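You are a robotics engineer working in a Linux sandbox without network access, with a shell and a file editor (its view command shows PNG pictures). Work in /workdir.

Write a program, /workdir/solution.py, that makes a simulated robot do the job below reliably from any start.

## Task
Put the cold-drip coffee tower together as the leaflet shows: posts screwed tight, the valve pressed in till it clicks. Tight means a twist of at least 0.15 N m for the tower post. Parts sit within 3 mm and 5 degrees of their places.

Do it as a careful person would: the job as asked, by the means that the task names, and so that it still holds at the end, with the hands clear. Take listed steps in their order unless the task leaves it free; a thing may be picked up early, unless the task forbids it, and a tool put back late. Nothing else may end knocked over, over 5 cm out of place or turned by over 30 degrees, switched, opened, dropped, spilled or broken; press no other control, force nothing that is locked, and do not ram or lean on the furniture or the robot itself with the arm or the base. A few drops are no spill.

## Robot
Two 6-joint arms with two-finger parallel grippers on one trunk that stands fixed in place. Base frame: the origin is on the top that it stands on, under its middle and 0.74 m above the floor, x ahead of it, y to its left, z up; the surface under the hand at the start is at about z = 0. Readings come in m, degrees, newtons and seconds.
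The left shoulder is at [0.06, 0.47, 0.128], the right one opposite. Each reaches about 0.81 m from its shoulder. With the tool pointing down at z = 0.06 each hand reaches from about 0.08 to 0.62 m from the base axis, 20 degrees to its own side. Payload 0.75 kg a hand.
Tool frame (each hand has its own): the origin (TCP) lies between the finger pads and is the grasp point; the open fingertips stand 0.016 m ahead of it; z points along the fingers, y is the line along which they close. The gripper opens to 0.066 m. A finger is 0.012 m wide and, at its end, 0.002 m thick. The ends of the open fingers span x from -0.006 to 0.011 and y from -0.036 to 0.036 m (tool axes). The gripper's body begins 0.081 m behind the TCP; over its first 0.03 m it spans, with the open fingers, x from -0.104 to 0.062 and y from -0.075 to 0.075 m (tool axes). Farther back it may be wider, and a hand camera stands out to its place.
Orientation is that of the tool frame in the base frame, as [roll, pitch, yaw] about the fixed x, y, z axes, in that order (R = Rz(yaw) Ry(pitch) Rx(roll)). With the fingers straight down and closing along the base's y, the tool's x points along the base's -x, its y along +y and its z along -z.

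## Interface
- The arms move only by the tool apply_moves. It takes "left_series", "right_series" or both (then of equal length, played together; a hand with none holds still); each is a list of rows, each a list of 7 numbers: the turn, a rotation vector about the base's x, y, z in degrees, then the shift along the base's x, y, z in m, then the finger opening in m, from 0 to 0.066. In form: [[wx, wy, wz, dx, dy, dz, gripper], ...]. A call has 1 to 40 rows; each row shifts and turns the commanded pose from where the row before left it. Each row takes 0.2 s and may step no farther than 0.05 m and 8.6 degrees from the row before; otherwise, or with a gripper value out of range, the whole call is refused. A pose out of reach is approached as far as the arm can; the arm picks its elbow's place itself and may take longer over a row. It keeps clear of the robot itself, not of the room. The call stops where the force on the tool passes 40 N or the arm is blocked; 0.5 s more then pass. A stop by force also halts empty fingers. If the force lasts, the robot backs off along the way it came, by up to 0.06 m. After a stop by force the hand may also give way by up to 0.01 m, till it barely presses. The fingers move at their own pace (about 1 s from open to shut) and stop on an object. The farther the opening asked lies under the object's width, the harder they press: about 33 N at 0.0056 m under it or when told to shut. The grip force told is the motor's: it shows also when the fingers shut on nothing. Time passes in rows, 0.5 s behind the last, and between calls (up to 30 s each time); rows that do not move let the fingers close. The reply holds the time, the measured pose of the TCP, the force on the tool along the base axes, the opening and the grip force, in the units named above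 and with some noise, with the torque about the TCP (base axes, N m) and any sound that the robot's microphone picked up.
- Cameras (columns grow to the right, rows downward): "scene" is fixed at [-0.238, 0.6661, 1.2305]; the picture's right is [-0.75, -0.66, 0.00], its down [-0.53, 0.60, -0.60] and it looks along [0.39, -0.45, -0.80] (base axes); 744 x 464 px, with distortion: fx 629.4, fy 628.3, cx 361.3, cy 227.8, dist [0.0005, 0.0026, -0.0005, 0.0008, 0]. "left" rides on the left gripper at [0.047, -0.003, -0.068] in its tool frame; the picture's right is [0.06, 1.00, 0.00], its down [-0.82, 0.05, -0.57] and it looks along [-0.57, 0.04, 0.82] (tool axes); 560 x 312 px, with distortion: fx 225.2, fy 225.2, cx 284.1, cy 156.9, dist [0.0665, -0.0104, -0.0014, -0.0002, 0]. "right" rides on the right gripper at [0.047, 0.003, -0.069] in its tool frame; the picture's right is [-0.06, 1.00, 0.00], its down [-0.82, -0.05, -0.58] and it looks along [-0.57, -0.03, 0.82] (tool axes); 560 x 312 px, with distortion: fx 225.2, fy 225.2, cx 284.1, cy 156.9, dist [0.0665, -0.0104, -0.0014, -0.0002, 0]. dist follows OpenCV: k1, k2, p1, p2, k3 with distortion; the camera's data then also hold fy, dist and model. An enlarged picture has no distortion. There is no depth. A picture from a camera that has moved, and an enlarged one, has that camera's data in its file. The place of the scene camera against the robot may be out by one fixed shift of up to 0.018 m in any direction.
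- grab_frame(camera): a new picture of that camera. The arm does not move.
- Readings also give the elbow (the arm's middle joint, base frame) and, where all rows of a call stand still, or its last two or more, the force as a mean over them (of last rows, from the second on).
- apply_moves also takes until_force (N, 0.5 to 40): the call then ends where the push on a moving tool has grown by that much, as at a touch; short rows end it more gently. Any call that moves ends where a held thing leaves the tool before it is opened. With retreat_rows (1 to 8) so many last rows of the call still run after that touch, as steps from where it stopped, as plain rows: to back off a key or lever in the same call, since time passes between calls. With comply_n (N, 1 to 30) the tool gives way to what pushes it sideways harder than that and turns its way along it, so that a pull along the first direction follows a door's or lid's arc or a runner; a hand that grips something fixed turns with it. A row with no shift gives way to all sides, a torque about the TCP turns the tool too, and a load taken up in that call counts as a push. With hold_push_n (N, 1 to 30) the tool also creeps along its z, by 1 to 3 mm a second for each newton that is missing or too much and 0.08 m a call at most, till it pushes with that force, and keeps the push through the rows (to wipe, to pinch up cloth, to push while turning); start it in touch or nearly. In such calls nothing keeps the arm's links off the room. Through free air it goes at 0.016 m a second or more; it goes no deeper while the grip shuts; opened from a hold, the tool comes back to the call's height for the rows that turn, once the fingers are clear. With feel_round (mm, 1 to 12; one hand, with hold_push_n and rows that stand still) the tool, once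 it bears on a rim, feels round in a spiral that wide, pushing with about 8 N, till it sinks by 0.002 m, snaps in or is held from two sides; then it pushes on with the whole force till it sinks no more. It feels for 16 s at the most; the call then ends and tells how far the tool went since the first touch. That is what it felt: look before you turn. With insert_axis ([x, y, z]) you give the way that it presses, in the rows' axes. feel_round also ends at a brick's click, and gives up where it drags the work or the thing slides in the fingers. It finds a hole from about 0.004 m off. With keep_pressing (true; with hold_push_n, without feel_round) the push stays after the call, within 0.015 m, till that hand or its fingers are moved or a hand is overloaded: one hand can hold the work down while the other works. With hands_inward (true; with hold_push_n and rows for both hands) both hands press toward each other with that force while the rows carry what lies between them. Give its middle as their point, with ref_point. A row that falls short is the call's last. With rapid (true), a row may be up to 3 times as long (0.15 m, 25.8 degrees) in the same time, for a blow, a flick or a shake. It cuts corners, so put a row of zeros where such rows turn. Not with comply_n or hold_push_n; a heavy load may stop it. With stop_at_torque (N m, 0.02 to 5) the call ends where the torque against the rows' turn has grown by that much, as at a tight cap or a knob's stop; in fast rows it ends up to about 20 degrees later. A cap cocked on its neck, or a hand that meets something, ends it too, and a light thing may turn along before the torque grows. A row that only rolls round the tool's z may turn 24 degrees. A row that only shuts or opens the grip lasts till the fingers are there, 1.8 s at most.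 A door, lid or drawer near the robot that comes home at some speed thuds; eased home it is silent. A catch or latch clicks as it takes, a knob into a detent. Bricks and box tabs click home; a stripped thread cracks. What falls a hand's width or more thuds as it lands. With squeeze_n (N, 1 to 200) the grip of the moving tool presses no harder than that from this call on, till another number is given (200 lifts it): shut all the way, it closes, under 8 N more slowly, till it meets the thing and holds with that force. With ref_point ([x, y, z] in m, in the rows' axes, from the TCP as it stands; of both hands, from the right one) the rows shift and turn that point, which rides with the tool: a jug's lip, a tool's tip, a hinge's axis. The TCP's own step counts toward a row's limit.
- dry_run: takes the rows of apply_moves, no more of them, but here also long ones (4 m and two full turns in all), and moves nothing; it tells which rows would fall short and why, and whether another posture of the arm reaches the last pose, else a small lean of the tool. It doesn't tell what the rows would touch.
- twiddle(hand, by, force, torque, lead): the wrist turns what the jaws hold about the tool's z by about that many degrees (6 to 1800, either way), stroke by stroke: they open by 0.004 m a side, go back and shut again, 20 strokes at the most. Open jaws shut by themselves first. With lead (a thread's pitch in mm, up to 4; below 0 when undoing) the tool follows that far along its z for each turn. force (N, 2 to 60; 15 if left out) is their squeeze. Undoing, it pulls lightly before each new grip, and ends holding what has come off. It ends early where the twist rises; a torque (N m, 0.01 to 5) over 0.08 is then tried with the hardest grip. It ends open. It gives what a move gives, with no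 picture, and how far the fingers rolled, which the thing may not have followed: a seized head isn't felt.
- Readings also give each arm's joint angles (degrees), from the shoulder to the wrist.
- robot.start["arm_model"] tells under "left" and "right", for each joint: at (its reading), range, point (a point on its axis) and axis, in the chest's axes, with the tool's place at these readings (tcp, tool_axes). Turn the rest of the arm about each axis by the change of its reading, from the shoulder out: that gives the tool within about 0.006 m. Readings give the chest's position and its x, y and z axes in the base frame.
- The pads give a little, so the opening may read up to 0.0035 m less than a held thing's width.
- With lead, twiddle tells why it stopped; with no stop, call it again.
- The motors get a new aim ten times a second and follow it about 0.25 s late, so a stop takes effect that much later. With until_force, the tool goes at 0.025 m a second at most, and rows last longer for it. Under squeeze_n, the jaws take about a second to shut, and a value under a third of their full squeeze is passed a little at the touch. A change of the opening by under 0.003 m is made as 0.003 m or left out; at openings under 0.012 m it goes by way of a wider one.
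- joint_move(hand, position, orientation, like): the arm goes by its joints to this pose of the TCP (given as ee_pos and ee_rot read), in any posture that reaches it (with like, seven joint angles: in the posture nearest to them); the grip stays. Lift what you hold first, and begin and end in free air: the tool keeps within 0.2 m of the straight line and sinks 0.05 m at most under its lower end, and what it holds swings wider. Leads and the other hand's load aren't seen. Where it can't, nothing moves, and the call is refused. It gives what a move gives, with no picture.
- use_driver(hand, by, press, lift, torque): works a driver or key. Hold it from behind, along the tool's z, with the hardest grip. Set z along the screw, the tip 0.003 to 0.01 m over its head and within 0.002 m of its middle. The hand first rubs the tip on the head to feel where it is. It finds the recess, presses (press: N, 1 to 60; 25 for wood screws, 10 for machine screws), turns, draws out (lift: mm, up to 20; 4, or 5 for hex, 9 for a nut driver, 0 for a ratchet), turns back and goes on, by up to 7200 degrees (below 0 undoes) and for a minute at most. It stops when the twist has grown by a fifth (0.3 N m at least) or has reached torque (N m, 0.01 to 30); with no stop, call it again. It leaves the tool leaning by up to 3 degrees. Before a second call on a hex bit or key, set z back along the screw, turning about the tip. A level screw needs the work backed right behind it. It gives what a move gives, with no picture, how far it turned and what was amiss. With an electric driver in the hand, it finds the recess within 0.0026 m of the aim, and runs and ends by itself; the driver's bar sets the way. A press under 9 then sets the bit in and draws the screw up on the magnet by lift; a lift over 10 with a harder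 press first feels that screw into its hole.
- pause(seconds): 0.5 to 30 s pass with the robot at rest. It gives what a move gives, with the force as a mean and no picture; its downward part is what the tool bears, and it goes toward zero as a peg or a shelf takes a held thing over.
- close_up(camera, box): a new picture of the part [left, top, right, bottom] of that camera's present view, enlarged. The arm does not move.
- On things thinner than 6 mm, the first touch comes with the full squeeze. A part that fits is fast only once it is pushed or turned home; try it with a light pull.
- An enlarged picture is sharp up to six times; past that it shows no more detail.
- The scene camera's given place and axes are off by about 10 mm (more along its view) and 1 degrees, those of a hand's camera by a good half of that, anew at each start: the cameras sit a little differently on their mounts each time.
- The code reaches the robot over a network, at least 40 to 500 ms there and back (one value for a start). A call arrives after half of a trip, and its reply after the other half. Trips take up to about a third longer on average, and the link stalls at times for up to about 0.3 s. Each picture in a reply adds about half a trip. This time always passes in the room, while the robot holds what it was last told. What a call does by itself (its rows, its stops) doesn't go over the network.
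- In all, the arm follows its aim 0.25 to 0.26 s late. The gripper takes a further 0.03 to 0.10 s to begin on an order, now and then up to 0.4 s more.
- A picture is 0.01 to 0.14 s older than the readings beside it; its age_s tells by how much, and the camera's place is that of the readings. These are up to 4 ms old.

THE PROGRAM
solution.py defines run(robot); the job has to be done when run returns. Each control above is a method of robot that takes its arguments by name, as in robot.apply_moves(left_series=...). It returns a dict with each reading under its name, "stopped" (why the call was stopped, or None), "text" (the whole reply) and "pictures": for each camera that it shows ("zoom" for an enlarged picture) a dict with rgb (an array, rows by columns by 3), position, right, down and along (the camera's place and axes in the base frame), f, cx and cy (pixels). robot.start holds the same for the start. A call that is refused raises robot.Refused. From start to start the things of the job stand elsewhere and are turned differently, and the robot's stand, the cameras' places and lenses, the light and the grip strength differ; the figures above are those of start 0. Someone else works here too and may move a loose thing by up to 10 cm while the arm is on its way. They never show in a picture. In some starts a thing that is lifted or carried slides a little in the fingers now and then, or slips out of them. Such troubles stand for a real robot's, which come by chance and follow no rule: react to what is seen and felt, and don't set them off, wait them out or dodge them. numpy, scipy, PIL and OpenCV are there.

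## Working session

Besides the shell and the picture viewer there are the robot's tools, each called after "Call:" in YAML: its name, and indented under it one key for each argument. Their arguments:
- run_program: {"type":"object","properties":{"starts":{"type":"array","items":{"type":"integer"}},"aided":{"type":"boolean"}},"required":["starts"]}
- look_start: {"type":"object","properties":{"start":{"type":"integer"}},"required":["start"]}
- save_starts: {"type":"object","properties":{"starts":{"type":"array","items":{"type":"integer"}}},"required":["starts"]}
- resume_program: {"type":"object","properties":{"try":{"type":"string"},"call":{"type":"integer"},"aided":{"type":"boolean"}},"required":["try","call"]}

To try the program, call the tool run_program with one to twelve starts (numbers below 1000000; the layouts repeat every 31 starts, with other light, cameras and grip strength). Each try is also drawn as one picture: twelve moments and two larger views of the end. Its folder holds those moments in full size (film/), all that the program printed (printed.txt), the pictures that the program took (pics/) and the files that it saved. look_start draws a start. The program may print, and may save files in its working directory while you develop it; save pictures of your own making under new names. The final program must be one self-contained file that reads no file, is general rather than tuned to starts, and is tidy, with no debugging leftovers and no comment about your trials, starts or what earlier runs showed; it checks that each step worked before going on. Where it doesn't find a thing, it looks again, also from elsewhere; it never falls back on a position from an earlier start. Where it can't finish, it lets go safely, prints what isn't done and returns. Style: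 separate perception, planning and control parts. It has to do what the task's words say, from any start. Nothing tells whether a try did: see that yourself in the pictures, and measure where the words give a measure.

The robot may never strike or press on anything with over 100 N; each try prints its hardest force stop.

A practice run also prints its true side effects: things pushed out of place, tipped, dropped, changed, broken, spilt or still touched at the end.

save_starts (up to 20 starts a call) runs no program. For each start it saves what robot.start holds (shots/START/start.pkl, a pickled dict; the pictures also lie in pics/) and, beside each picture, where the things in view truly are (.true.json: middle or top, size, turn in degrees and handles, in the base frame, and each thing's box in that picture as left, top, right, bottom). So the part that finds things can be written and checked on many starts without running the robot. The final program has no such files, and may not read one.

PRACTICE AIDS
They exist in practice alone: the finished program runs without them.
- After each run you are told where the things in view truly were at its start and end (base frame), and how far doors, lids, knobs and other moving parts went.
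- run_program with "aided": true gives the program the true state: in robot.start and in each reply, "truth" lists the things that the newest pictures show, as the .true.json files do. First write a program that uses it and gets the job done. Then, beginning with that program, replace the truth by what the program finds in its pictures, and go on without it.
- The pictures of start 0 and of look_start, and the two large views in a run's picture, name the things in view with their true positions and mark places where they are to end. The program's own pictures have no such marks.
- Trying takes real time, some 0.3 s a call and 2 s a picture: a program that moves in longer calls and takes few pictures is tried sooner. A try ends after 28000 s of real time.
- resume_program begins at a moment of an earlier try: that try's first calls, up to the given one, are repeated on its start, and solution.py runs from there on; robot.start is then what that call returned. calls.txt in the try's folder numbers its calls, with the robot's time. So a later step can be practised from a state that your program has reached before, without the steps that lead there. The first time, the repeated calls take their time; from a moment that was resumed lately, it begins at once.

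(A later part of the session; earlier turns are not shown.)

```bash
cd /workdir && ls && wc -l src/*.py && cat src/80_task.py
```

```text
__pycache__
dev
pics
runs
shots
solution.py
src
start0
tmp
   112 src/00_head.py
   232 src/10_solids.py
    39 src/12_parts.py
    18 src/14_furniture.py
    51 src/20_arm_model.py
    44 src/22_robot_shapes.py
   346 src/30_vision.py
   129 src/35_search.py
   178 src/40_estimate.py
   277 src/45_world.py
   134 src/50_room.py
    37 src/52_views.py
   191 src/54_grasps.py
   166 src/70_control.py
   260 src/75_hand.py
   162 src/80_task.py
  2376 total
# ======================================================================================
# TASK
# ======================================================================================

@dataclass(frozen=True)
class Step:
    """A line of the leaflet, in millimetres: a part goes onto its support, and in by `depth`."""
    shape: Shape
    support: Shape
    at: tuple
    depth: float
    drops: tuple = (0,)
    fastening: float = 0    # how much of the way is made by screwing or pressing


STEPS = [
    Step(CARAFE, BASE, (0, 0, 24), 6),
    Step(FUNNEL, CARAFE, (0, 0, 65), 7),
    Step(DARK_SHELF, BASE, (0, 0, 124), 22),
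    *(Step(POST, BASE, (x, y, 136), 10, fastening=5) for x, y in STUDS),
    Step(CUP, DARK_SHELF, (0, 0, -6), 18),
    Step(STONE, CUP, (0, 0, 21.5), 52.5, (0, 4, 8, 13, 18)),
    Step(DISH, CUP, (0, 0, 67), 7),
    Step(PALE_SHELF, BASE, (0, 0, 224), 12),
    Step(VALVE, PALE_SHELF, (0, 0, -12), 24, fastening=12),
    Step(FLASK, VALVE, (0, 0, 29), 11),
    Step(LID, FLASK, (0, 0, 72), 8),
]
FURNITURE = [LEAFLET, RACK, BLOCK]


class Builder:
    """Puts the tower together, step by step."""

    def __init__(self, robot):
        self.world = World(Link(robot), [BASE, *FURNITURE, *(step.shape for step in STEPS)])
        self.hands = {name: Hand(self.world, name) for name in HANDS}
        self.base = self.world.things[0]

    def thing(self, shape):
        return next(thing for thing in self.world.things if thing.shape is shape)

    def turn_of(self, name):
        """Gets the other arm out of the way, and returns the named hand."""
        self.hands[OTHER_HAND[name]].park()
        return self.hands[name]

    # Getting to know the table

    def fold_arms(self):
        eye = self.world.mount("scene")[:3, 3]
        points = np.array(list(itertools.product(np.linspace(0.1, 0.55, 8), np.linspace(-0.5, 0.4, 12), (0, 0.1))))
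        for hand in self.hands.values():
            hand.parking = parking(hand.name, eye, points, 1.0 + 3 * (np.abs(points[:, Y]) < 0.15))[0]
            hand.arm.take_over()
            hand.arm.follow([at_waist(FOLDED[0], hand.arm.q[WAIST]), hand.parking], 0.2)

    def survey(self):
        """Finds all things, and calibrates the arms and the cameras on them."""
        world = self.world
        self.fold_arms()
        shots = [world.panorama()]
        world.find(shots)
        for hand in self.hands.values():
            inward = -1 if hand.name == "left" else 1
            targets = [(carry(world.pose(self.base), 0.06 * UP[None])[0], 0.3)] * 3
            targets += [(SHOULDERS[hand.name] * [1, 1, 0] + turn(Z, inward * waist * DEG)[:3, X] * 0.34, 0.38)
                        for waist in (80, 45, 5)]
            seen_from = []
            for target, distance in targets:
                shot = hand.look_from_afar(target, distance, seen_from, Room.FAR)
                if shot:
                    seen_from.append(hand.arm.q)
                    shots.append(shot)
                    world.observe_fingers(shot)
                    world.review(shot, [self.base])
                    world.estimate.solve(1)
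            hand.park()
        world.confirm(shots)
        world.find(shots[:0:-1] + shots[:1])
        world.estimate.solve()

    # The steps

    def seat_of(self, step):
        """Where the step's part is let go."""
        support, local = self.thing(step.support), shift(*np.array(step.at) * MM)
        drops = tuple(drop * MM for drop in step.drops)
        if step.shape is POST:
            return Seat(support, shift(z=step.fastening * MM) @ local, (step.depth - step.fastening) * MM, twist=30 * DEG)
        return Seat(support, local, step.depth * MM, drops, slack=(3.5 + step.fastening) * MM)

    def room_of(self, name, *but):
        return Room(self.world, name, but, self.hands[OTHER_HAND[name]].parking)

    def choose(self, things, seat):
        """The best hand, part and grasp for bringing one of the things to the seat."""
        world, shape, options = self.world, things[0].shape, []
        for name in HANDS:
            seating = seating_costs(self.room_of(name, *things), shape, seat.pose(world), seat)
            for thing in things:
                costs = seating + grasp_costs(self.room_of(name, thing), shape, levelled(shape, world.pose(thing)), True)
                options.append((costs.min(), name, thing, grasps_of(shape)[costs.argmin()]))
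        cost, *choice = min(options, key=lambda option: option[0])
        if not np.isfinite(cost):
            raise Trouble(f"no hand can bring the {shape.name} to its place")
        return choice

    def overhead(self):
        tower = [thing for thing in self.world.placed() if self.world.root(thing) is self.base]
        return max(self.world.pose(thing)[Z, 3] + thing.shape.height for thing in tower) + 0.015

    def place(self, step):
        world, seat = self.world, self.seat_of(step)
        name, thing, grasp = self.choose([t for t in world.placed() if t.shape is step.shape and not t.seated], seat)
        hand = self.turn_of(name)
        hand.take(thing, grasp)
        hand.rise(0.04)
        hand.inspect()
        world.loosen_on_table(self.base, 1)
        hand.insert(seat, hand.bring(seat, self.overhead()))
        if seat.twist:
            hand.swing(shift(*seat.pose(world)[:3, 3]), -seat.twist)
        hand.let_go(seat.support)
        world.assume(thing, seat.pose(world), doubt(0.7, 0.3 + step.fastening / 2, 0.3, 0.4), seat.support)
        hand.look(thing)
        world.look("scene", [thing])
        return thing

    def screw(self, post):
        axis = shift(*self.world.pose(post)[:3, 3])
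        strokes = {name: best_stroke(self.room_of(name), axis) for name in HANDS}
        name = min(HANDS, key=lambda name: strokes[name].cost)
        if not np.isfinite(strokes[name].cost):
            raise Trouble("no hand can turn a post")
        self.turn_of(name).screw(post, strokes[name], 30 * DEG)

    def press(self, valve):
        floor = 0.029 * UP
        pokes = {name: best_poke(self.room_of(name), carry(self.world.pose(valve), floor[None])[0]) for name in HANDS}
        name = min(HANDS, key=lambda name: pokes[name][0])
        if not np.isfinite(pokes[name][0]):
            raise Trouble("no hand can press the valve")
        self.turn_of(name).press(valve, floor, pokes[name][1])

    def install(self, step):
        world = self.world
        world.sum_up()
        thing = self.place(step)
        if step.fastening:
            (self.screw if step.shape is POST else self.press)(thing)
            support = self.thing(step.support)
            world.assume(thing, world.pose(support) @ shift(*np.array(step.at) * MM), doubt(0.3, 0.3, 0.3, 0.4), support)
            world.loosen_on_table(self.base, 2)
            world.look("scene", [self.base, thing])


def run(robot):
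    builder = Builder(robot)
    builder.survey()
    for step in STEPS:
        builder.install(step)
```

```bash
cd /workdir && cat src/75_hand.py
```

```text
class Hand:
    """One arm at work: it moves by the world's calibration and keeps the world up to date."""
    IN_GRIP = np.array([2 * MM, 0.7 * MM, 2 * MM, 2 * DEG, 4 * DEG, 2 * DEG])
    TOUCH, HARD_PUSH = 8.0, 29.0
    TIGHT = 0.19
    TRIALS = np.array([(0, 0), (0, 0), (2, 0), (-1, 1.7), (-1, -1.7), (1.5, 2.6), (-3, 0), (1.5, -2.6)]) * MM

    def __init__(self, world, name):
        self.world, self.name = world, name
        self.arm, self.flaws = Arm(world.link, name), world.flaws[name]
        self.grasp = None
        self.parking = at_waist(FOLDED[1], 0)

    @property
    def tool(self):
        return self.world.tool(self.name)

    @property
    def held(self):
        return self.world.held_by(self.name)

    def room(self, *but):
        return Room(self.world, self.name, but)

    # Moving

    def travel(self, q, margin=20 * MM):
        """Goes to a posture by a free path."""
        load = self.held and (self.held.shape, self.held.local)
        self.arm.follow(route(self.room(), self.arm.q, q, self.arm.opening, load, margin), 0.2)

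    def travel_to(self, tool):
        self.travel(self.flaws.readings(tool))

    def glide(self, tool, speed=0.06, free=True):
        """Moves the tool in a straight line."""
        nudge = nudge_between(self.tool, tool)
        count = int(max(length(nudge[:3]) / 0.015, length(nudge[3:]) / (5 * DEG))) + 1
        self.follow(nudged_many(self.tool, np.outer(np.arange(1, count + 1) / count, nudge)), speed, free)

    def follow(self, tools, speed, free):
        q = self.flaws.readings(tools)
        steps = np.abs(np.diff(q, axis=0, prepend=self.arm.q[None]))
        if not np.all((q > JOINT_RANGE[:, 0]) & (q < JOINT_RANGE[:, 1]) & (steps < 60 * DEG)):
            raise Trouble(f"the {self.name} arm can't go straight on")
        self.arm.follow([q], speed, free)

    def settle(self, tool, within=0.7 * MM):
        """Glides to a pose and corrects what is left over."""
        for _ in range(5):
            self.glide(tool)
            error = nudge_between(self.tool, tool)
            if length(error[:2]) < within and abs(error[Z]) < 2.5 * MM and length(error[3:]) < 0.5 * DEG:
                return

    def rise(self, height):
        """Goes straight up, by the height or as far as the arm reaches."""
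        tools = shift(z=np.linspace(height, 0, 8, endpoint=False)) @ self.tool
        within_reach = tools[np.isfinite(strain(self.flaws.readings(tools)))]
        if len(within_reach):
            self.glide(within_reach[0], 0.08)

    def swing(self, axis, angle):
        """Turns the hand about the z of a pose."""
        if length(nudge_between(axis @ turn(Y, np.pi), self.tool, True)[3:]) < 3 * DEG:
            self.arm.roll(-angle)
        else:
            spins = np.linspace(0, angle, int(abs(angle) / (4 * DEG)) + 2)[1:]
            self.follow(axis @ turn(Z, spins) @ inverse(axis) @ self.tool, 0.2, False)

    def park(self):
        if np.abs(self.arm.q - self.parking).max() > 3 * DEG:
            self.travel(self.parking)

    # Looking

    def look(self, *things, around=()):
        """Looks at the things past the fingertips; returns the shot and the verdicts."""
        tips = carry(self.tool, np.array([[0, -0.5, 0], [0, 0.5, 0]]) * (self.arm.opening + 0.02) + FINGERTIP * UP)
        return self.world.look(self.name, things, [tips, *around])

    def look_from_afar(self, target, distance, seen_from=(), headroom=25 * MM):
        """Goes to where the target can be seen and takes a whole picture; None if there is no such place."""
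        blockers = [(thing.shape, self.world.pose(thing)) for thing in self.world.placed()
                    if thing.shape.distance(carry(inverse(self.world.pose(thing)), target[None]))[0] > 0.03]
        q = viewpoint(self.room(), target, distance, blockers + FIXTURES, seen_from, headroom)
        if q is None:
            return None
        self.travel(q, headroom)
        return self.world.photograph(self.name)

    # Taking and letting go

    def sight(self, thing):
        """Makes sure that a thing is still where it was; else it counts as lost."""
        self.world.loosen_on_table(self.world.root(thing), 1.5 if thing.seated else 4)
        shot, verdicts = self.look(thing)
        if not verdicts[thing] and not self.world.look("scene", [thing])[1][thing]:
            self.world.lose(thing)
            raise Trouble(f"the {thing.shape.name} is not where it was")
        return shot

    def reach(self, thing, grasp, pose):
        """Brings the open fingers round a thing, looking twice on the way. `pose` gives the thing's spin."""
        def pinching():
            return nudged(pose, nudge_between(pose, self.world.pose(thing), thing.shape.round)) @ grasp.tool

        self.arm.set_grip(grasp.opening)
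        standoffs = pinching() @ shift(z=-STANDOFF * np.array([2.4, 2, 1.6, 1.3, 1]))
        self.travel_to(standoffs[np.argmax(np.isfinite(self.room().cost(standoffs, grasp.opening)))])
        self.world.observe_fingers(self.sight(thing))
        self.settle(pinching() @ shift(z=-STANDOFF), 1.5 * MM)
        self.sight(thing)
        if not np.isfinite(way_costs(self.room(thing), pinching()[None], grasp.opening, True)[0]):
            raise Trouble(f"there is no room to take the {thing.shape.name} this way")
        self.settle(pinching() @ shift(z=-0.016))
        self.glide(pinching(), 0.04, free=False)
        if self.arm.push > self.TOUCH or length(nudge_between(self.tool, pinching())[:3]) > 6 * MM:
            self.glide(self.tool @ shift(z=-STANDOFF))
            raise Trouble(f"the fingers met something on the way to the {thing.shape.name}")

    def take(self, thing, grasp):
        world = self.world
        self.reach(thing, grasp, levelled(thing.shape, world.pose(thing)))
        self.pinch(thing, grasp)
        pose = world.pose(thing)
        aside = carry(inverse(self.tool) @ pose, grasp.point[None])[0, Y]
        world.assume(thing, shift(*-aside * self.tool[:3, Y]) @ pose, self.IN_GRIP, self.name, grasp.point)
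        self.grasp = grasp

    def pinch(self, thing, grasp):
        self.arm.set_grip(0)
        if not self.has(grasp):
            self.arm.set_grip(grasp.opening)
            self.glide(self.tool @ shift(z=-STANDOFF))
            raise Trouble(f"the fingers missed the {thing.shape.name}")

    def has(self, grasp):
        return -4.5 * MM < self.arm.opening - grasp.width < 2 * MM

    def inspect(self, *others):
        """Finds out how the held thing lies in the fingers now; returns the shot."""
        thing = self.held
        if not self.has(self.grasp):
            raise Trouble(f"the {thing.shape.name} has slipped")
        self.world.loosen(thing, self.IN_GRIP)
        shot, verdicts = self.look(thing, *others)
        if not verdicts[thing]:
            self.world.loosen(thing, self.IN_GRIP * 3)
            if not self.world.observe(shot, thing):
                raise Trouble(f"the {thing.shape.name} can't be made out in the hand")
        return shot

    def let_go(self, support):
        thing = self.held
        self.arm.set_grip(self.grasp.release)
        self.world.assume(thing, self.world.pose(thing), doubt(2, 3, 3, 2), support)
        self.rise(0.05)

    # Setting down

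    def aim(self, goal, height):
        """The tool pose that brings the held thing to a height over its goal."""
        pose = self.world.pose(self.held)
        nudge = nudge_between(pose, shift(z=height) @ goal, self.held.shape.round)
        return nudged(pose, nudge) @ inverse(self.held.local)

    def height_over(self, goal):
        return self.world.pose(self.held)[Z, 3] - goal[Z, 3]

    def bring(self, seat, overhead):
        """Carries the held thing to well over its seat; returns the height at which it is to be let go."""
        world, thing = self.world, self.held
        for goal in placements(self.room(), thing, self.grasp, seat.pose(world), seat)[:4]:
            heights = np.linspace(max(overhead - goal[Z, 3], seat.depth + 0.02), seat.depth + 0.01, 8)
            tools = shift(z=heights) @ goal @ inverse(thing.local)
            try:
                self.travel_to(tools[np.argmax(strain(self.flaws.readings(tools)) < 1)])
            except Interrupted:
                raise
            except Trouble:
                continue
            return goal[Z, 3] - seat.pose(world)[Z, 3]
        raise Trouble(f"the {thing.shape.name} can't be set down as it is held")

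    def insert(self, seat, drop):
        """Lines the held thing up with its seat and lowers it; where it catches, tries a little to the side."""
        world, thing = self.world, self.held
        self.inspect()
        if self.height_over(seat.pose(world)) > seat.depth + 0.03:
            self.glide(self.aim(seat.pose(world), self.height_over(seat.pose(world))))
        for aside in self.TRIALS:
            self.glide(self.aim(seat.pose(world), seat.depth + 8 * MM))
            self.inspect()
            world.look("scene", [thing, seat.support or thing])
            goal = shift(*aside) @ seat.pose(world)
            self.settle(self.aim(goal, seat.depth + 3 * MM), 0.5 * MM)
            self.lower(goal, seat.depth, drop or -0.015)
            self.inspect()
            if self.height_over(seat.pose(world)) < drop + seat.slack and tilt_of(world.pose(thing)) < 5 * DEG:
                return
            self.rise(seat.depth + 4 * MM - self.height_over(goal))
            world.loosen_on_table(world.root(seat.support), 1.5)
        raise Trouble(f"the {thing.shape.name} doesn't go into its place")

    def lower(self, goal, depth, until):
        """Lowers the held thing in short steps, till it is at this height or something bears it."""
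        wanted = self.height_over(goal)
        while wanted > until:
            wanted = max(wanted - (8 * MM if 10 * MM < wanted < depth - 4 * MM else 3 * MM), until)
            self.glide(self.aim(goal, wanted), 0.03, free=False)
            if self.arm.push > self.TOUCH:
                return

    # Fastening

    def screw(self, post, stroke, turned):
        """Turns a post down on its stud, stroke by stroke, till the wrist feels it tight."""
        def axis():
            return shift(*self.world.pose(post)[:3, 3])

        self.reach(post, stroke.entry, axis())
        self.glide(axis() @ stroke.grasp.tool)
        spin, firm = 0.0, 0
        while firm < 2:
            if turned > THREAD + 3 * 2 * np.pi:
                raise Trouble("a post doesn't get tight")
            self.swing(axis(), stroke.back - spin)
            spin = stroke.back
            self.world.loosen(post, doubt(0.2, 1, 0.2, 1))
            self.sight(post)
            self.settle(axis() @ turn(Z, spin) @ stroke.grasp.tool)
            self.pinch(post, stroke.grasp)
            while firm < 2 and spin > stroke.back - stroke.sweep + 3 * DEG:
                piece = 6 * DEG if firm else np.clip(THREAD - turned - 90 * DEG, 28 * DEG, 110 * DEG)
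                piece = min(piece, spin - stroke.back + stroke.sweep)
                self.swing(axis(), -piece)
                spin, turned = spin - piece, turned + piece
                firm = firm + 1 if self.arm.twist > self.TIGHT * np.cos(stroke.grasp.lean * DEG) else 0
            self.arm.set_grip(stroke.grasp.opening)
        self.swing(axis(), -spin)
        self.glide(axis() @ stroke.entry.tool)
        self.glide(self.tool @ shift(z=-STANDOFF))

    def press(self, thing, point, tool):
        """Presses on a point of a thing with the shut fingers, ever harder, till it clicks."""
        self.arm.set_grip(0)
        self.travel_to(shift(z=0.03) @ tool)
        self.world.loosen(thing, doubt(1, 3, 2, 1))
        self.sight(thing)
        tool = shift(*carry(self.world.pose(thing), point[None])[0] - carry(tool, np.array([[3 * MM, 0, FINGERTIP]]))[0]) @ tool
        self.settle(shift(z=0.012) @ tool)
        clicks = self.world.link.clicks
        for depth in np.arange(-6, 60, 2) * MM:
            self.glide(shift(z=-depth) @ tool, 0.03, free=False)
            if self.world.link.clicks > clicks or self.arm.push > self.HARD_PUSH:
                break
        self.rise(0.04)
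```

```bash
cd /workdir && cat src/70_control.py src/45_world.py
```

```text
# ======================================================================================
# CONTROL
# ======================================================================================

class Interrupted(Trouble):
    """The robot ended a move early."""


class Lag:
    """How far each joint stays behind its command: droop under weight, plus friction either way.

    A small Kalman filter per joint corrects both terms from every move in free air.
    """
    DROOP = np.array([0, -2.9, -0.9, 0, -9.0, 0]) * DEG
    FRICTION = np.array([0.15, 0.3, 0.36, 0.06, 0.1, 0.03]) * DEG
    LOADED_FRICTION = np.array([0, 1.45, 0, 0, 0, 0]) * DEG
    NOISE = 0.14 * DEG

    def __init__(self, hand):
        self.hand = hand
        self.correction = np.zeros((6, 2))
        self.spread = np.array([np.diag([0.4 * DEG, 0.3 * friction + 0.02 * DEG]) ** 2 for friction in self.FRICTION])

    def at(self, q, sides):
        levers = gravity_levers(link_poses(self.hand, q))
        friction = self.FRICTION + self.LOADED_FRICTION * np.abs(levers) + self.correction[:, 1]
        return self.DROOP * levers + self.correction[:, 0] + sides * np.maximum(friction, 0)

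    def learn(self, q, sides, aim, travel):
        self.spread[:, 0, 0] += (0.07 * DEG) ** 2 + (0.1 * DEG) ** 2 * min(travel / (10 * DEG), 9)
        self.spread[:, 1, 1] += (0.03 * self.FRICTION) ** 2
        weights = np.stack([np.ones(6), sides], axis=1)
        pull = np.einsum("jab,jb->ja", self.spread, weights)
        gain = pull / (np.sum(pull * weights, axis=1) + self.NOISE ** 2)[:, None]
        self.correction += gain * np.clip(aim - q - self.at(q, sides), -DEG, DEG)[:, None]
        self.spread -= gain[:, :, None] * pull[:, None, :]


class Arm:
    """Moves one arm along paths of joint readings, and works its gripper."""
    REVERSAL = 0.04 * DEG

    def __init__(self, link, hand):
        self.link, self.hand = link, hand
        self.lag = Lag(hand)
        self.sides = np.zeros(6)
        self.grip = FULLY_OPEN
        self.aim = self.q

    @property
    def q(self):
        return self.link.joints(self.hand)

    @property
    def opening(self):
        return self.link.opening(self.hand)

    @property
    def push(self):
        """The force with which the tool presses down; the joints' friction adds up to 5 N."""
        return self.link.reading[self.hand + "_force"][Z]

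    @property
    def twist(self):
        """The torque with which the wrist rolls forward."""
        return -self.link.tool(self.hand)[:3, Z] @ self.link.reading[self.hand + "_ft_torque"]

    def take_over(self):
        """Gives the arm one absolute command, so that its commanded pose is known from here on."""
        aim = self.q + self.lag.at(self.q, 0)
        tool = tool_pose(self.hand, aim)
        angles = Rotation.from_matrix(tool[:3, :3]).as_euler("xyz", degrees=True)
        self.link.call("joint_move", hand=self.hand, position=tool[:3, 3].tolist(), orientation=angles.tolist())
        self.aim, self.sides = aim, np.zeros(6)

    def follow(self, legs, speed, free=True):
        """Moves along each leg's waypoints, easing at its end. A move that may touch something is not `free`."""
        q = start = self.q
        aims = []
        for leg in legs:
            for target in self._timed(np.vstack([q, leg]), speed):
                self.sides = np.clip(self.sides + (target - q) / self.REVERSAL, -1, 1)
                aims.append(target + self.lag.at(target, self.sides))
                q = target
        self.command(aims + aims[-1:])
        if free:
            self.lag.learn(self.q, self.sides, self.aim, np.abs(q - start)[:WRIST_ROLL].max())

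    def roll(self, angle):
        """Turns the wrist alone, which may go faster than other turns."""
        count = int(abs(angle) / (20 * DEG)) + 1
        shares = np.minimum(np.arange(1, count + 2) / count, 1)
        self.command(self.aim + np.outer(shares * angle, np.eye(6)[WRIST_ROLL]), row_turn=21 * DEG)

        """Works the fingers, with the joints' springs slack so that the arm leans on nothing."""
        self.grip, self.sides = float(np.clip(opening, 0, FULLY_OPEN)), np.zeros(6)
        self.command([self.q + self.lag.at(self.q, self.sides)] * 3)

    def command(self, aims, row_turn=8.5 * DEG):
        """Sends one row for each aim."""
        aims = np.clip(aims, JOINT_RANGE[:, 0] + 1.5 * DEG, JOINT_RANGE[:, 1] - 0.5 * DEG)
        tools = tool_pose(self.hand, np.vstack([self.aim, aims]))
        rows = []
        for before, after in zip(tools, tools[1:]):
            step = nudge_between(before, after) * (not np.array_equal(before, after))
            count = int(max(length(step[:3]) / 0.049, length(step[3:]) / row_turn)) + 1
            rows += [[*(step[3:] / DEG / count).tolist(), *(step[:3] / count).tolist(), self.grip]] * count
        self.aim = aims[-1]
        for first in range(0, len(rows), 40):
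            reply = self.link.call("apply_moves", **{self.hand + "_series": rows[first:first + 40]})
            if reply["stopped"] or "out of reach" in reply["text"]:
                self.aim, self.sides = self.q, np.zeros(6)
                raise Interrupted(reply["stopped"] or "a pose was out of reach")

    def _timed(self, path, speed):
        """The path cut into rows of 0.2 s, starting and ending gently."""
        fine = np.vstack([path[:1]] + [np.linspace(a, b, int(np.abs(b - a).max() / (4 * DEG)) + 2)[1:]
                                       for a, b in zip(path, path[1:])])
        tools = tool_pose(self.hand, fine)
        steps = np.array([nudge_between(a, b) for a, b in zip(tools, tools[1:])])
        travel = np.max([length(steps[:, :3]), 0.3 * length(steps[:, 3:]),
                         0.25 * np.abs(np.diff(fine, axis=0)).max(axis=1)], axis=0)
        reached = np.concatenate([[0], np.cumsum(travel + 1e-9)])
        count = int(reached[-1] / (0.2 * speed)) + 1
        count += min(count - 1, 3)
        pace = np.minimum(np.minimum(np.arange(count), np.arange(count)[::-1]) + 1, 4)
        marks = reached[-1] * np.cumsum(pace) / pace.sum()
        return np.stack([np.interp(marks, reached, joint) for joint in fine.T], axis=1)


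class Link:
    """The connection to the robot; it keeps the newest readings."""

    def __init__(self, robot):
        self.robot, self.reading = robot, robot.start
        self.clicks = 0

    def call(self, control, **arguments):
        try:
            reply = getattr(self.robot, control)(**arguments)
        except self.robot.Refused as refusal:
            raise Trouble(f"{control} was refused: {refusal}") from refusal
        if "clock" in reply:
            self.reading = reply
            self.clicks += "click" in reply["text"]
        return reply

    def close_up(self, camera, box):
        return self.call("close_up", camera=camera, box=box)["pictures"]["zoom"]

    def opening(self, hand):
        return self.reading[hand + "_gripper_width"]

    def tool(self, hand):
        rotation = Rotation.from_euler("xyz", self.reading[hand + "_ee_rot"], degrees=True)
        return frame(rotation.as_matrix(), self.reading[hand + "_ee_pos"])

    def joints(self, hand):
        """The joint angles, worked out from the tool's pose, which is read more finely."""
        mirror = np.array([-1, 1, 1, -1, 1, -1]) if hand == "left" else 1
        coarse = np.delete(self.reading[hand + "_joint angles"], 2) * DEG * mirror
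        fine = joints_for(hand, self.tool(hand))
        return fine if np.all(np.abs(fine - coarse) < DEG) else coarse




def camera_pose(picture):
    left, _, right = np.linalg.svd(np.column_stack([picture["right"], picture["down"], picture["along"]]))
    return frame(left @ right, picture["position"])


def doubt(along, up, lean, spin):
    """A doubt about a pose, from millimetres along and across a level face and degrees of lean and spin."""
    return np.array([along * MM, along * MM, up * MM, lean * DEG, lean * DEG, spin * DEG])


class Camera:
    """A camera's mount, on the stand or on a hand, and its lens."""

    def __init__(self, name, link, estimate):
        picture = link.reading["pictures"][name]
        self.lens = View(picture)
        self.white = self.lens.white
        self.mount = camera_pose(picture)
        if name in HANDS:
            self.mount = inverse(link.tool(name)) @ self.mount
        self.unknown = estimate.unknown(doubt(4.5, 7, 0.45, 0.45) if name in HANDS else doubt(13, 13, 0.9, 0.9))

    def box_round(self, points):
        """The part of the camera's view that shows the points (camera axes), in the view's proportions."""
        size = self.lens.size
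        pixels = self.lens.project(points[points[:, Z] > 0.02]).clip(0, size)
        if len(pixels) == 0:
            return [0, 0, *size.tolist()]
        half = size / 2 * np.clip(1.15 * np.max(np.ptp(pixels, axis=0) / size), 1 / 6, 1)
        middle = np.clip((pixels.min(axis=0) + pixels.max(axis=0)) / 2, half, size - half)
        return np.concatenate([middle - half, middle + half]).round().astype(int).tolist()


@dataclass(eq=False)
class Thing:
    """A thing on the table, in a hand or seated on another thing; or one whose place is not known."""
    shape: Shape
    bearer: object = None       # None for the table, a hand's name, or a Thing
    nominal: np.ndarray = None  # the pose of its pivot in the bearer's axes
    unknown: Unknown = None
    pivot: np.ndarray = None
    last_seen: np.ndarray = None

    @property
    def known(self):
        return self.nominal is not None

    @property
    def seated(self):
        return isinstance(self.bearer, Thing)

    def place_on(self, parent):
        return Place(Place(parent, self.nominal, self.unknown), shift(*-self.pivot))

    @property
    def local(self):
        return self.place_on(None).pose


@dataclass(eq=False)
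class Shot:
    """A view, with the places that the camera and the hands had when it was taken."""
    name: str
    view: View
    camera: Place
    stances: dict
    openings: dict
    verdicts: dict = field(default_factory=dict)


class World:
    """What is known of the things and of the robot's own flaws, and the means to find out more."""
    SLACK = np.diag(doubt(0.4, 0.4, 0.3, 0.3)) ** 2
    GATE = 45

    def __init__(self, link, shapes):
        self.link, self.estimate = link, Estimate()
        self.flaws = {hand: Flaws(hand, self.estimate) for hand in HANDS}
        self.cameras = {name: Camera(name, link, self.estimate) for name in ("scene", *HANDS)}
        self.finger_errors = {hand: self.estimate.unknown(doubt(0.5, 1.2, 0.5, 0.5)) for hand in HANDS}
        self.things = [Thing(shape) for shape in shapes]
        self._stances = {}

    # Where things are

    def links(self, hand):
        return self.flaws[hand].links(self.link.joints(hand))

    def tool(self, hand):
        return self.links(hand)[-1]

    def mount(self, name):
        return nudged(self.cameras[name].mount, self.cameras[name].unknown.value)

    def pose(self, thing):
        """The pose of a thing, a hand or (for None) the table."""
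        if isinstance(thing, Thing):
            return self.pose(thing.bearer) @ thing.local
        return self.tool(thing) if thing else np.eye(4)

    def held_by(self, hand):
        return next((thing for thing in self.things if thing.bearer == hand), None)

    def root(self, thing):
        return self.root(thing.bearer) if thing.seated else thing

    def placed(self):
        return [thing for thing in self.things if self.root(thing).known]

    def lost(self):
        return [thing for thing in self.things if not thing.known]

    def assume(self, thing, pose, how_far, bearer=None, pivot=None):
        """Starts afresh on a thing's place: near this pose, borne by the bearer, turning about the pivot."""
        thing.bearer, thing.pivot = bearer, thing.shape.centre if pivot is None else pivot
        thing.nominal = inverse(self.pose(bearer)) @ pose @ shift(*thing.pivot)
        thing.unknown = self.estimate.unknown(how_far)

    def assume_loose(self, thing, pose, along, spin=3):
        """As `assume`, for a thing that stands flat on the table or else lies some other way."""
        shelf_like = thing.shape in (DARK_SHELF, PALE_SHELF)
        if tilt_of(pose) < 7 * DEG and abs(pose[Z, 3]) < 10 * MM and not shelf_like:
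            flat = shift(*pose[:2, 3]) @ turn(Z, np.arctan2(pose[Y, X], pose[X, X]))
            self.assume(thing, flat, doubt(along, 0.15, 0.08, spin), pivot=np.zeros(3))
        else:
            self.assume(thing, pose, doubt(along, min(along, 8), min(along, 6), max(spin, min(along, 6))))

    def loosen(self, thing, how_far):
        """Allows for a thing having moved a little on its bearer."""
        self.assume(thing, self.pose(thing), how_far, thing.bearer, thing.pivot)

    def loosen_on_table(self, thing, along):
        """Allows for a thing having been pushed by some millimetres."""
        if self.stands_flat(thing):
            self.assume_loose(thing, self.pose(thing), along, spin=0.5 * along)
        else:
            self.loosen(thing, doubt(along, 0.75 * along, 0.75 * along, 0.75 * along))

    def stands_flat(self, thing):
        pose = self.pose(thing)
        return thing.bearer is None and tilt_of(pose) < 1 * DEG and abs(pose[Z, 3]) < 2 * MM

    def lose(self, thing):
        thing.last_seen = carry(self.pose(thing), thing.shape.centre[None])[0]
        thing.bearer = thing.nominal = None

    def sum_up(self):
        """Closes the account of the shots so far; they can't be read again."""
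        unknowns = [camera.unknown for camera in self.cameras.values()] + list(self.finger_errors.values())
        unknowns += [unknown for flaws in self.flaws.values() for unknown in (flaws.foot.unknown, flaws.offsets)]
        self.estimate.sum_up(unknowns + [thing.unknown for thing in self.things if thing.known])
        self._stances = {}

    # Taking pictures

    def photograph(self, name, points=None):
        """A close-up round the points (base frame), or of all that the camera sees."""
        camera = self.cameras[name]
        to_camera = inverse(self.pose(name if name in HANDS else None) @ self.mount(name))
        box = camera.box_round(np.zeros((0, 3)) if points is None else carry(to_camera, points))
        return self._shot(name, self.link.close_up(name, box))

    def panorama(self):
        """The whole work area as the scene camera sees it, put together from close-ups."""
        lens, pose = self.cameras["scene"].lens, self.mount("scene")
        corners = np.array(list(itertools.product(*WORK_AREA.T, (0, 0.12))))
        pixels = lens.project(carry(inverse(pose), corners)).clip(0, lens.size)
        low, span = pixels.min(axis=0), np.ptp(pixels, axis=0)
        magnification = 950 * length(pose[:3, 3] - corners.mean(axis=0)) / lens.focal
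        counts = np.ceil(span * magnification / lens.size - 0.25).clip(1).astype(int)
        tile = np.minimum(lens.size * (np.max(span / counts / lens.size) + 0.01), lens.size)
        starts = np.linspace(low, low + span - tile, counts.max()).clip(0, lens.size - tile)
        starts = [np.linspace(starts[0, k], starts[-1, k], counts[k]) for k in (X, Y)]
        boxes = [np.concatenate([start, start + tile]).astype(int).tolist() for start in itertools.product(*starts)]
        return self._shot("scene", mosaic([self.link.close_up("scene", box) for box in boxes]))

    def _shot(self, name, picture):
        for hand in HANDS:
            q = self.link.joints(hand)
            if hand not in self._stances or np.abs(q - self._stances[hand].q).max() > 0.2 * DEG:
                self._stances[hand] = Stance(self.flaws[hand], q, self.estimate)
        camera, view = self.cameras[name], View(picture)
        place = Place(self._stances.get(name), camera.mount, camera.unknown)
        view.balance(place.pose, camera.white)
        camera.white = view.white
        return Shot(name, view, place, dict(self._stances), {hand: self.link.opening(hand) for hand in HANDS})

    def _place(self, thing, shot):
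        if isinstance(thing, Thing):
            return thing.place_on(self._place(thing.bearer, shot))
        return shot.stances.get(thing)

    def surroundings(self, shot, but=None):
        """The robot and the known things as shapes and poses in the shot's camera axes."""
        items = FIXTURES + [(thing.shape, self._place(thing, shot).pose) for thing in self.placed() if thing is not but]
        for hand, stance in shot.stances.items():
            shapes = arm_shapes(self.flaws[hand].links(stance.q), shot.openings[hand])
            items += shapes[-2:] if hand == shot.name else shapes
        to_camera = inverse(shot.camera.pose)
        return [(shape, to_camera @ pose) for shape, pose in items]

    # Reading pictures

    def observe(self, shot, thing):
        """True if the shot shows the thing where it is expected, False if not, None if it can't tell."""
        if (thing, thing.unknown) not in shot.verdicts or not shot.verdicts[thing, thing.unknown]:
            shot.verdicts[thing, thing.unknown] = self._observe(shot, thing)
        return shot.verdicts[thing, thing.unknown]

    def _observe(self, shot, thing):
        place, shape = self._place(thing, shot), thing.shape
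        guess, spread = self.estimate.expect(shot.camera, place)
        points = carry(guess, shape.skin)
        if shot.view.shows(points).mean() < 0.2 or shot.view.focal * shape.radius < 13 * length(points[0]):
            return None
        blockers = [item for item in self.surroundings(shot, thing) if not item[0].clear]
        for slack in (self.SLACK, 30 * self.SLACK):
            match = match_shape(shot.view, shape, guess, spread + slack, blockers)
            if match is None or match.share < 0.25:
                return None
            if match.support > 0.55 and self.estimate.add(Sighting(shot.camera, place, match, thing), self.GATE):
                return True
            if match.share < 0.55:
                return None
        return False

    def review(self, shot, first=()):
        """Observes all known things, the given ones first and the largest next; returns the verdicts."""
        things = sorted(self.placed(), key=lambda thing: (thing not in first, thing.shape.clear, -thing.shape.radius))
        furniture = (LEAFLET, RACK, BLOCK)
        return {thing: self.observe(shot, thing) for thing in things if thing.shape not in furniture}

    def look(self, name, things, around=()):
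        """Takes a close-up of the things and of the points around, and reviews it."""
        points = np.vstack([carry(self.pose(thing), thing.shape.skin) for thing in things] + list(around))
        shot = self.photograph(name, points)
        return shot, self.review(shot, things)

    def observe_fingers(self, shot):
        """Ties a hand's camera to its fingertips."""
        ends, roots = fingers(shot.openings[shot.name])
        place = Place(shot.stances[shot.name], np.eye(4), self.finger_errors[shot.name])
        guess, spread = self.estimate.expect(shot.camera, place)
        match = match_shape(shot.view, ends, guess, spread + self.SLACK, [(roots, guess)])
        return bool(match and match.support > 0.5
                    and self.estimate.add(Sighting(shot.camera, place, match, Thing(ends)), self.GATE))

    def find(self, shots, things=None, along=15):
        """Searches the shots for the lost things, and keeps each find that the shots bear out."""
        for shot in shots:
            lost = [thing for thing in things or self.things if not thing.known]
            if not lost:
                return
            view = View(shot.view.picture)
            view.white = shot.view.white
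            for shape, pose in self.surroundings(shot):
                view.claim(shape, pose)
            for find in identify(view, shot.camera.pose, [thing.shape for thing in lost]):
                thing = next(thing for thing in lost if thing.shape is find.shape and not thing.known)
                self.assume_loose(thing, find.pose, along)
                self.confirm(sorted(shots, key=lambda other: other is not shot), [thing])

    def confirm(self, shots, things=None):
        """Forgets the things that the shots speak against."""
        for thing in things or self.placed():
            verdicts = [self.observe(shot, thing) for shot in shots]
            if verdicts.count(False) > max(verdicts.count(True) - 1, 0):
                self.disown(thing)

    def disown(self, thing):
        """Forgets a find that turned out wrong, along with what was concluded from it."""
        self.estimate.sightings = [sighting for sighting in self.estimate.sightings
                                   if sighting.thing is not thing]
        self.lose(thing)
        self.estimate.solve(1)
```

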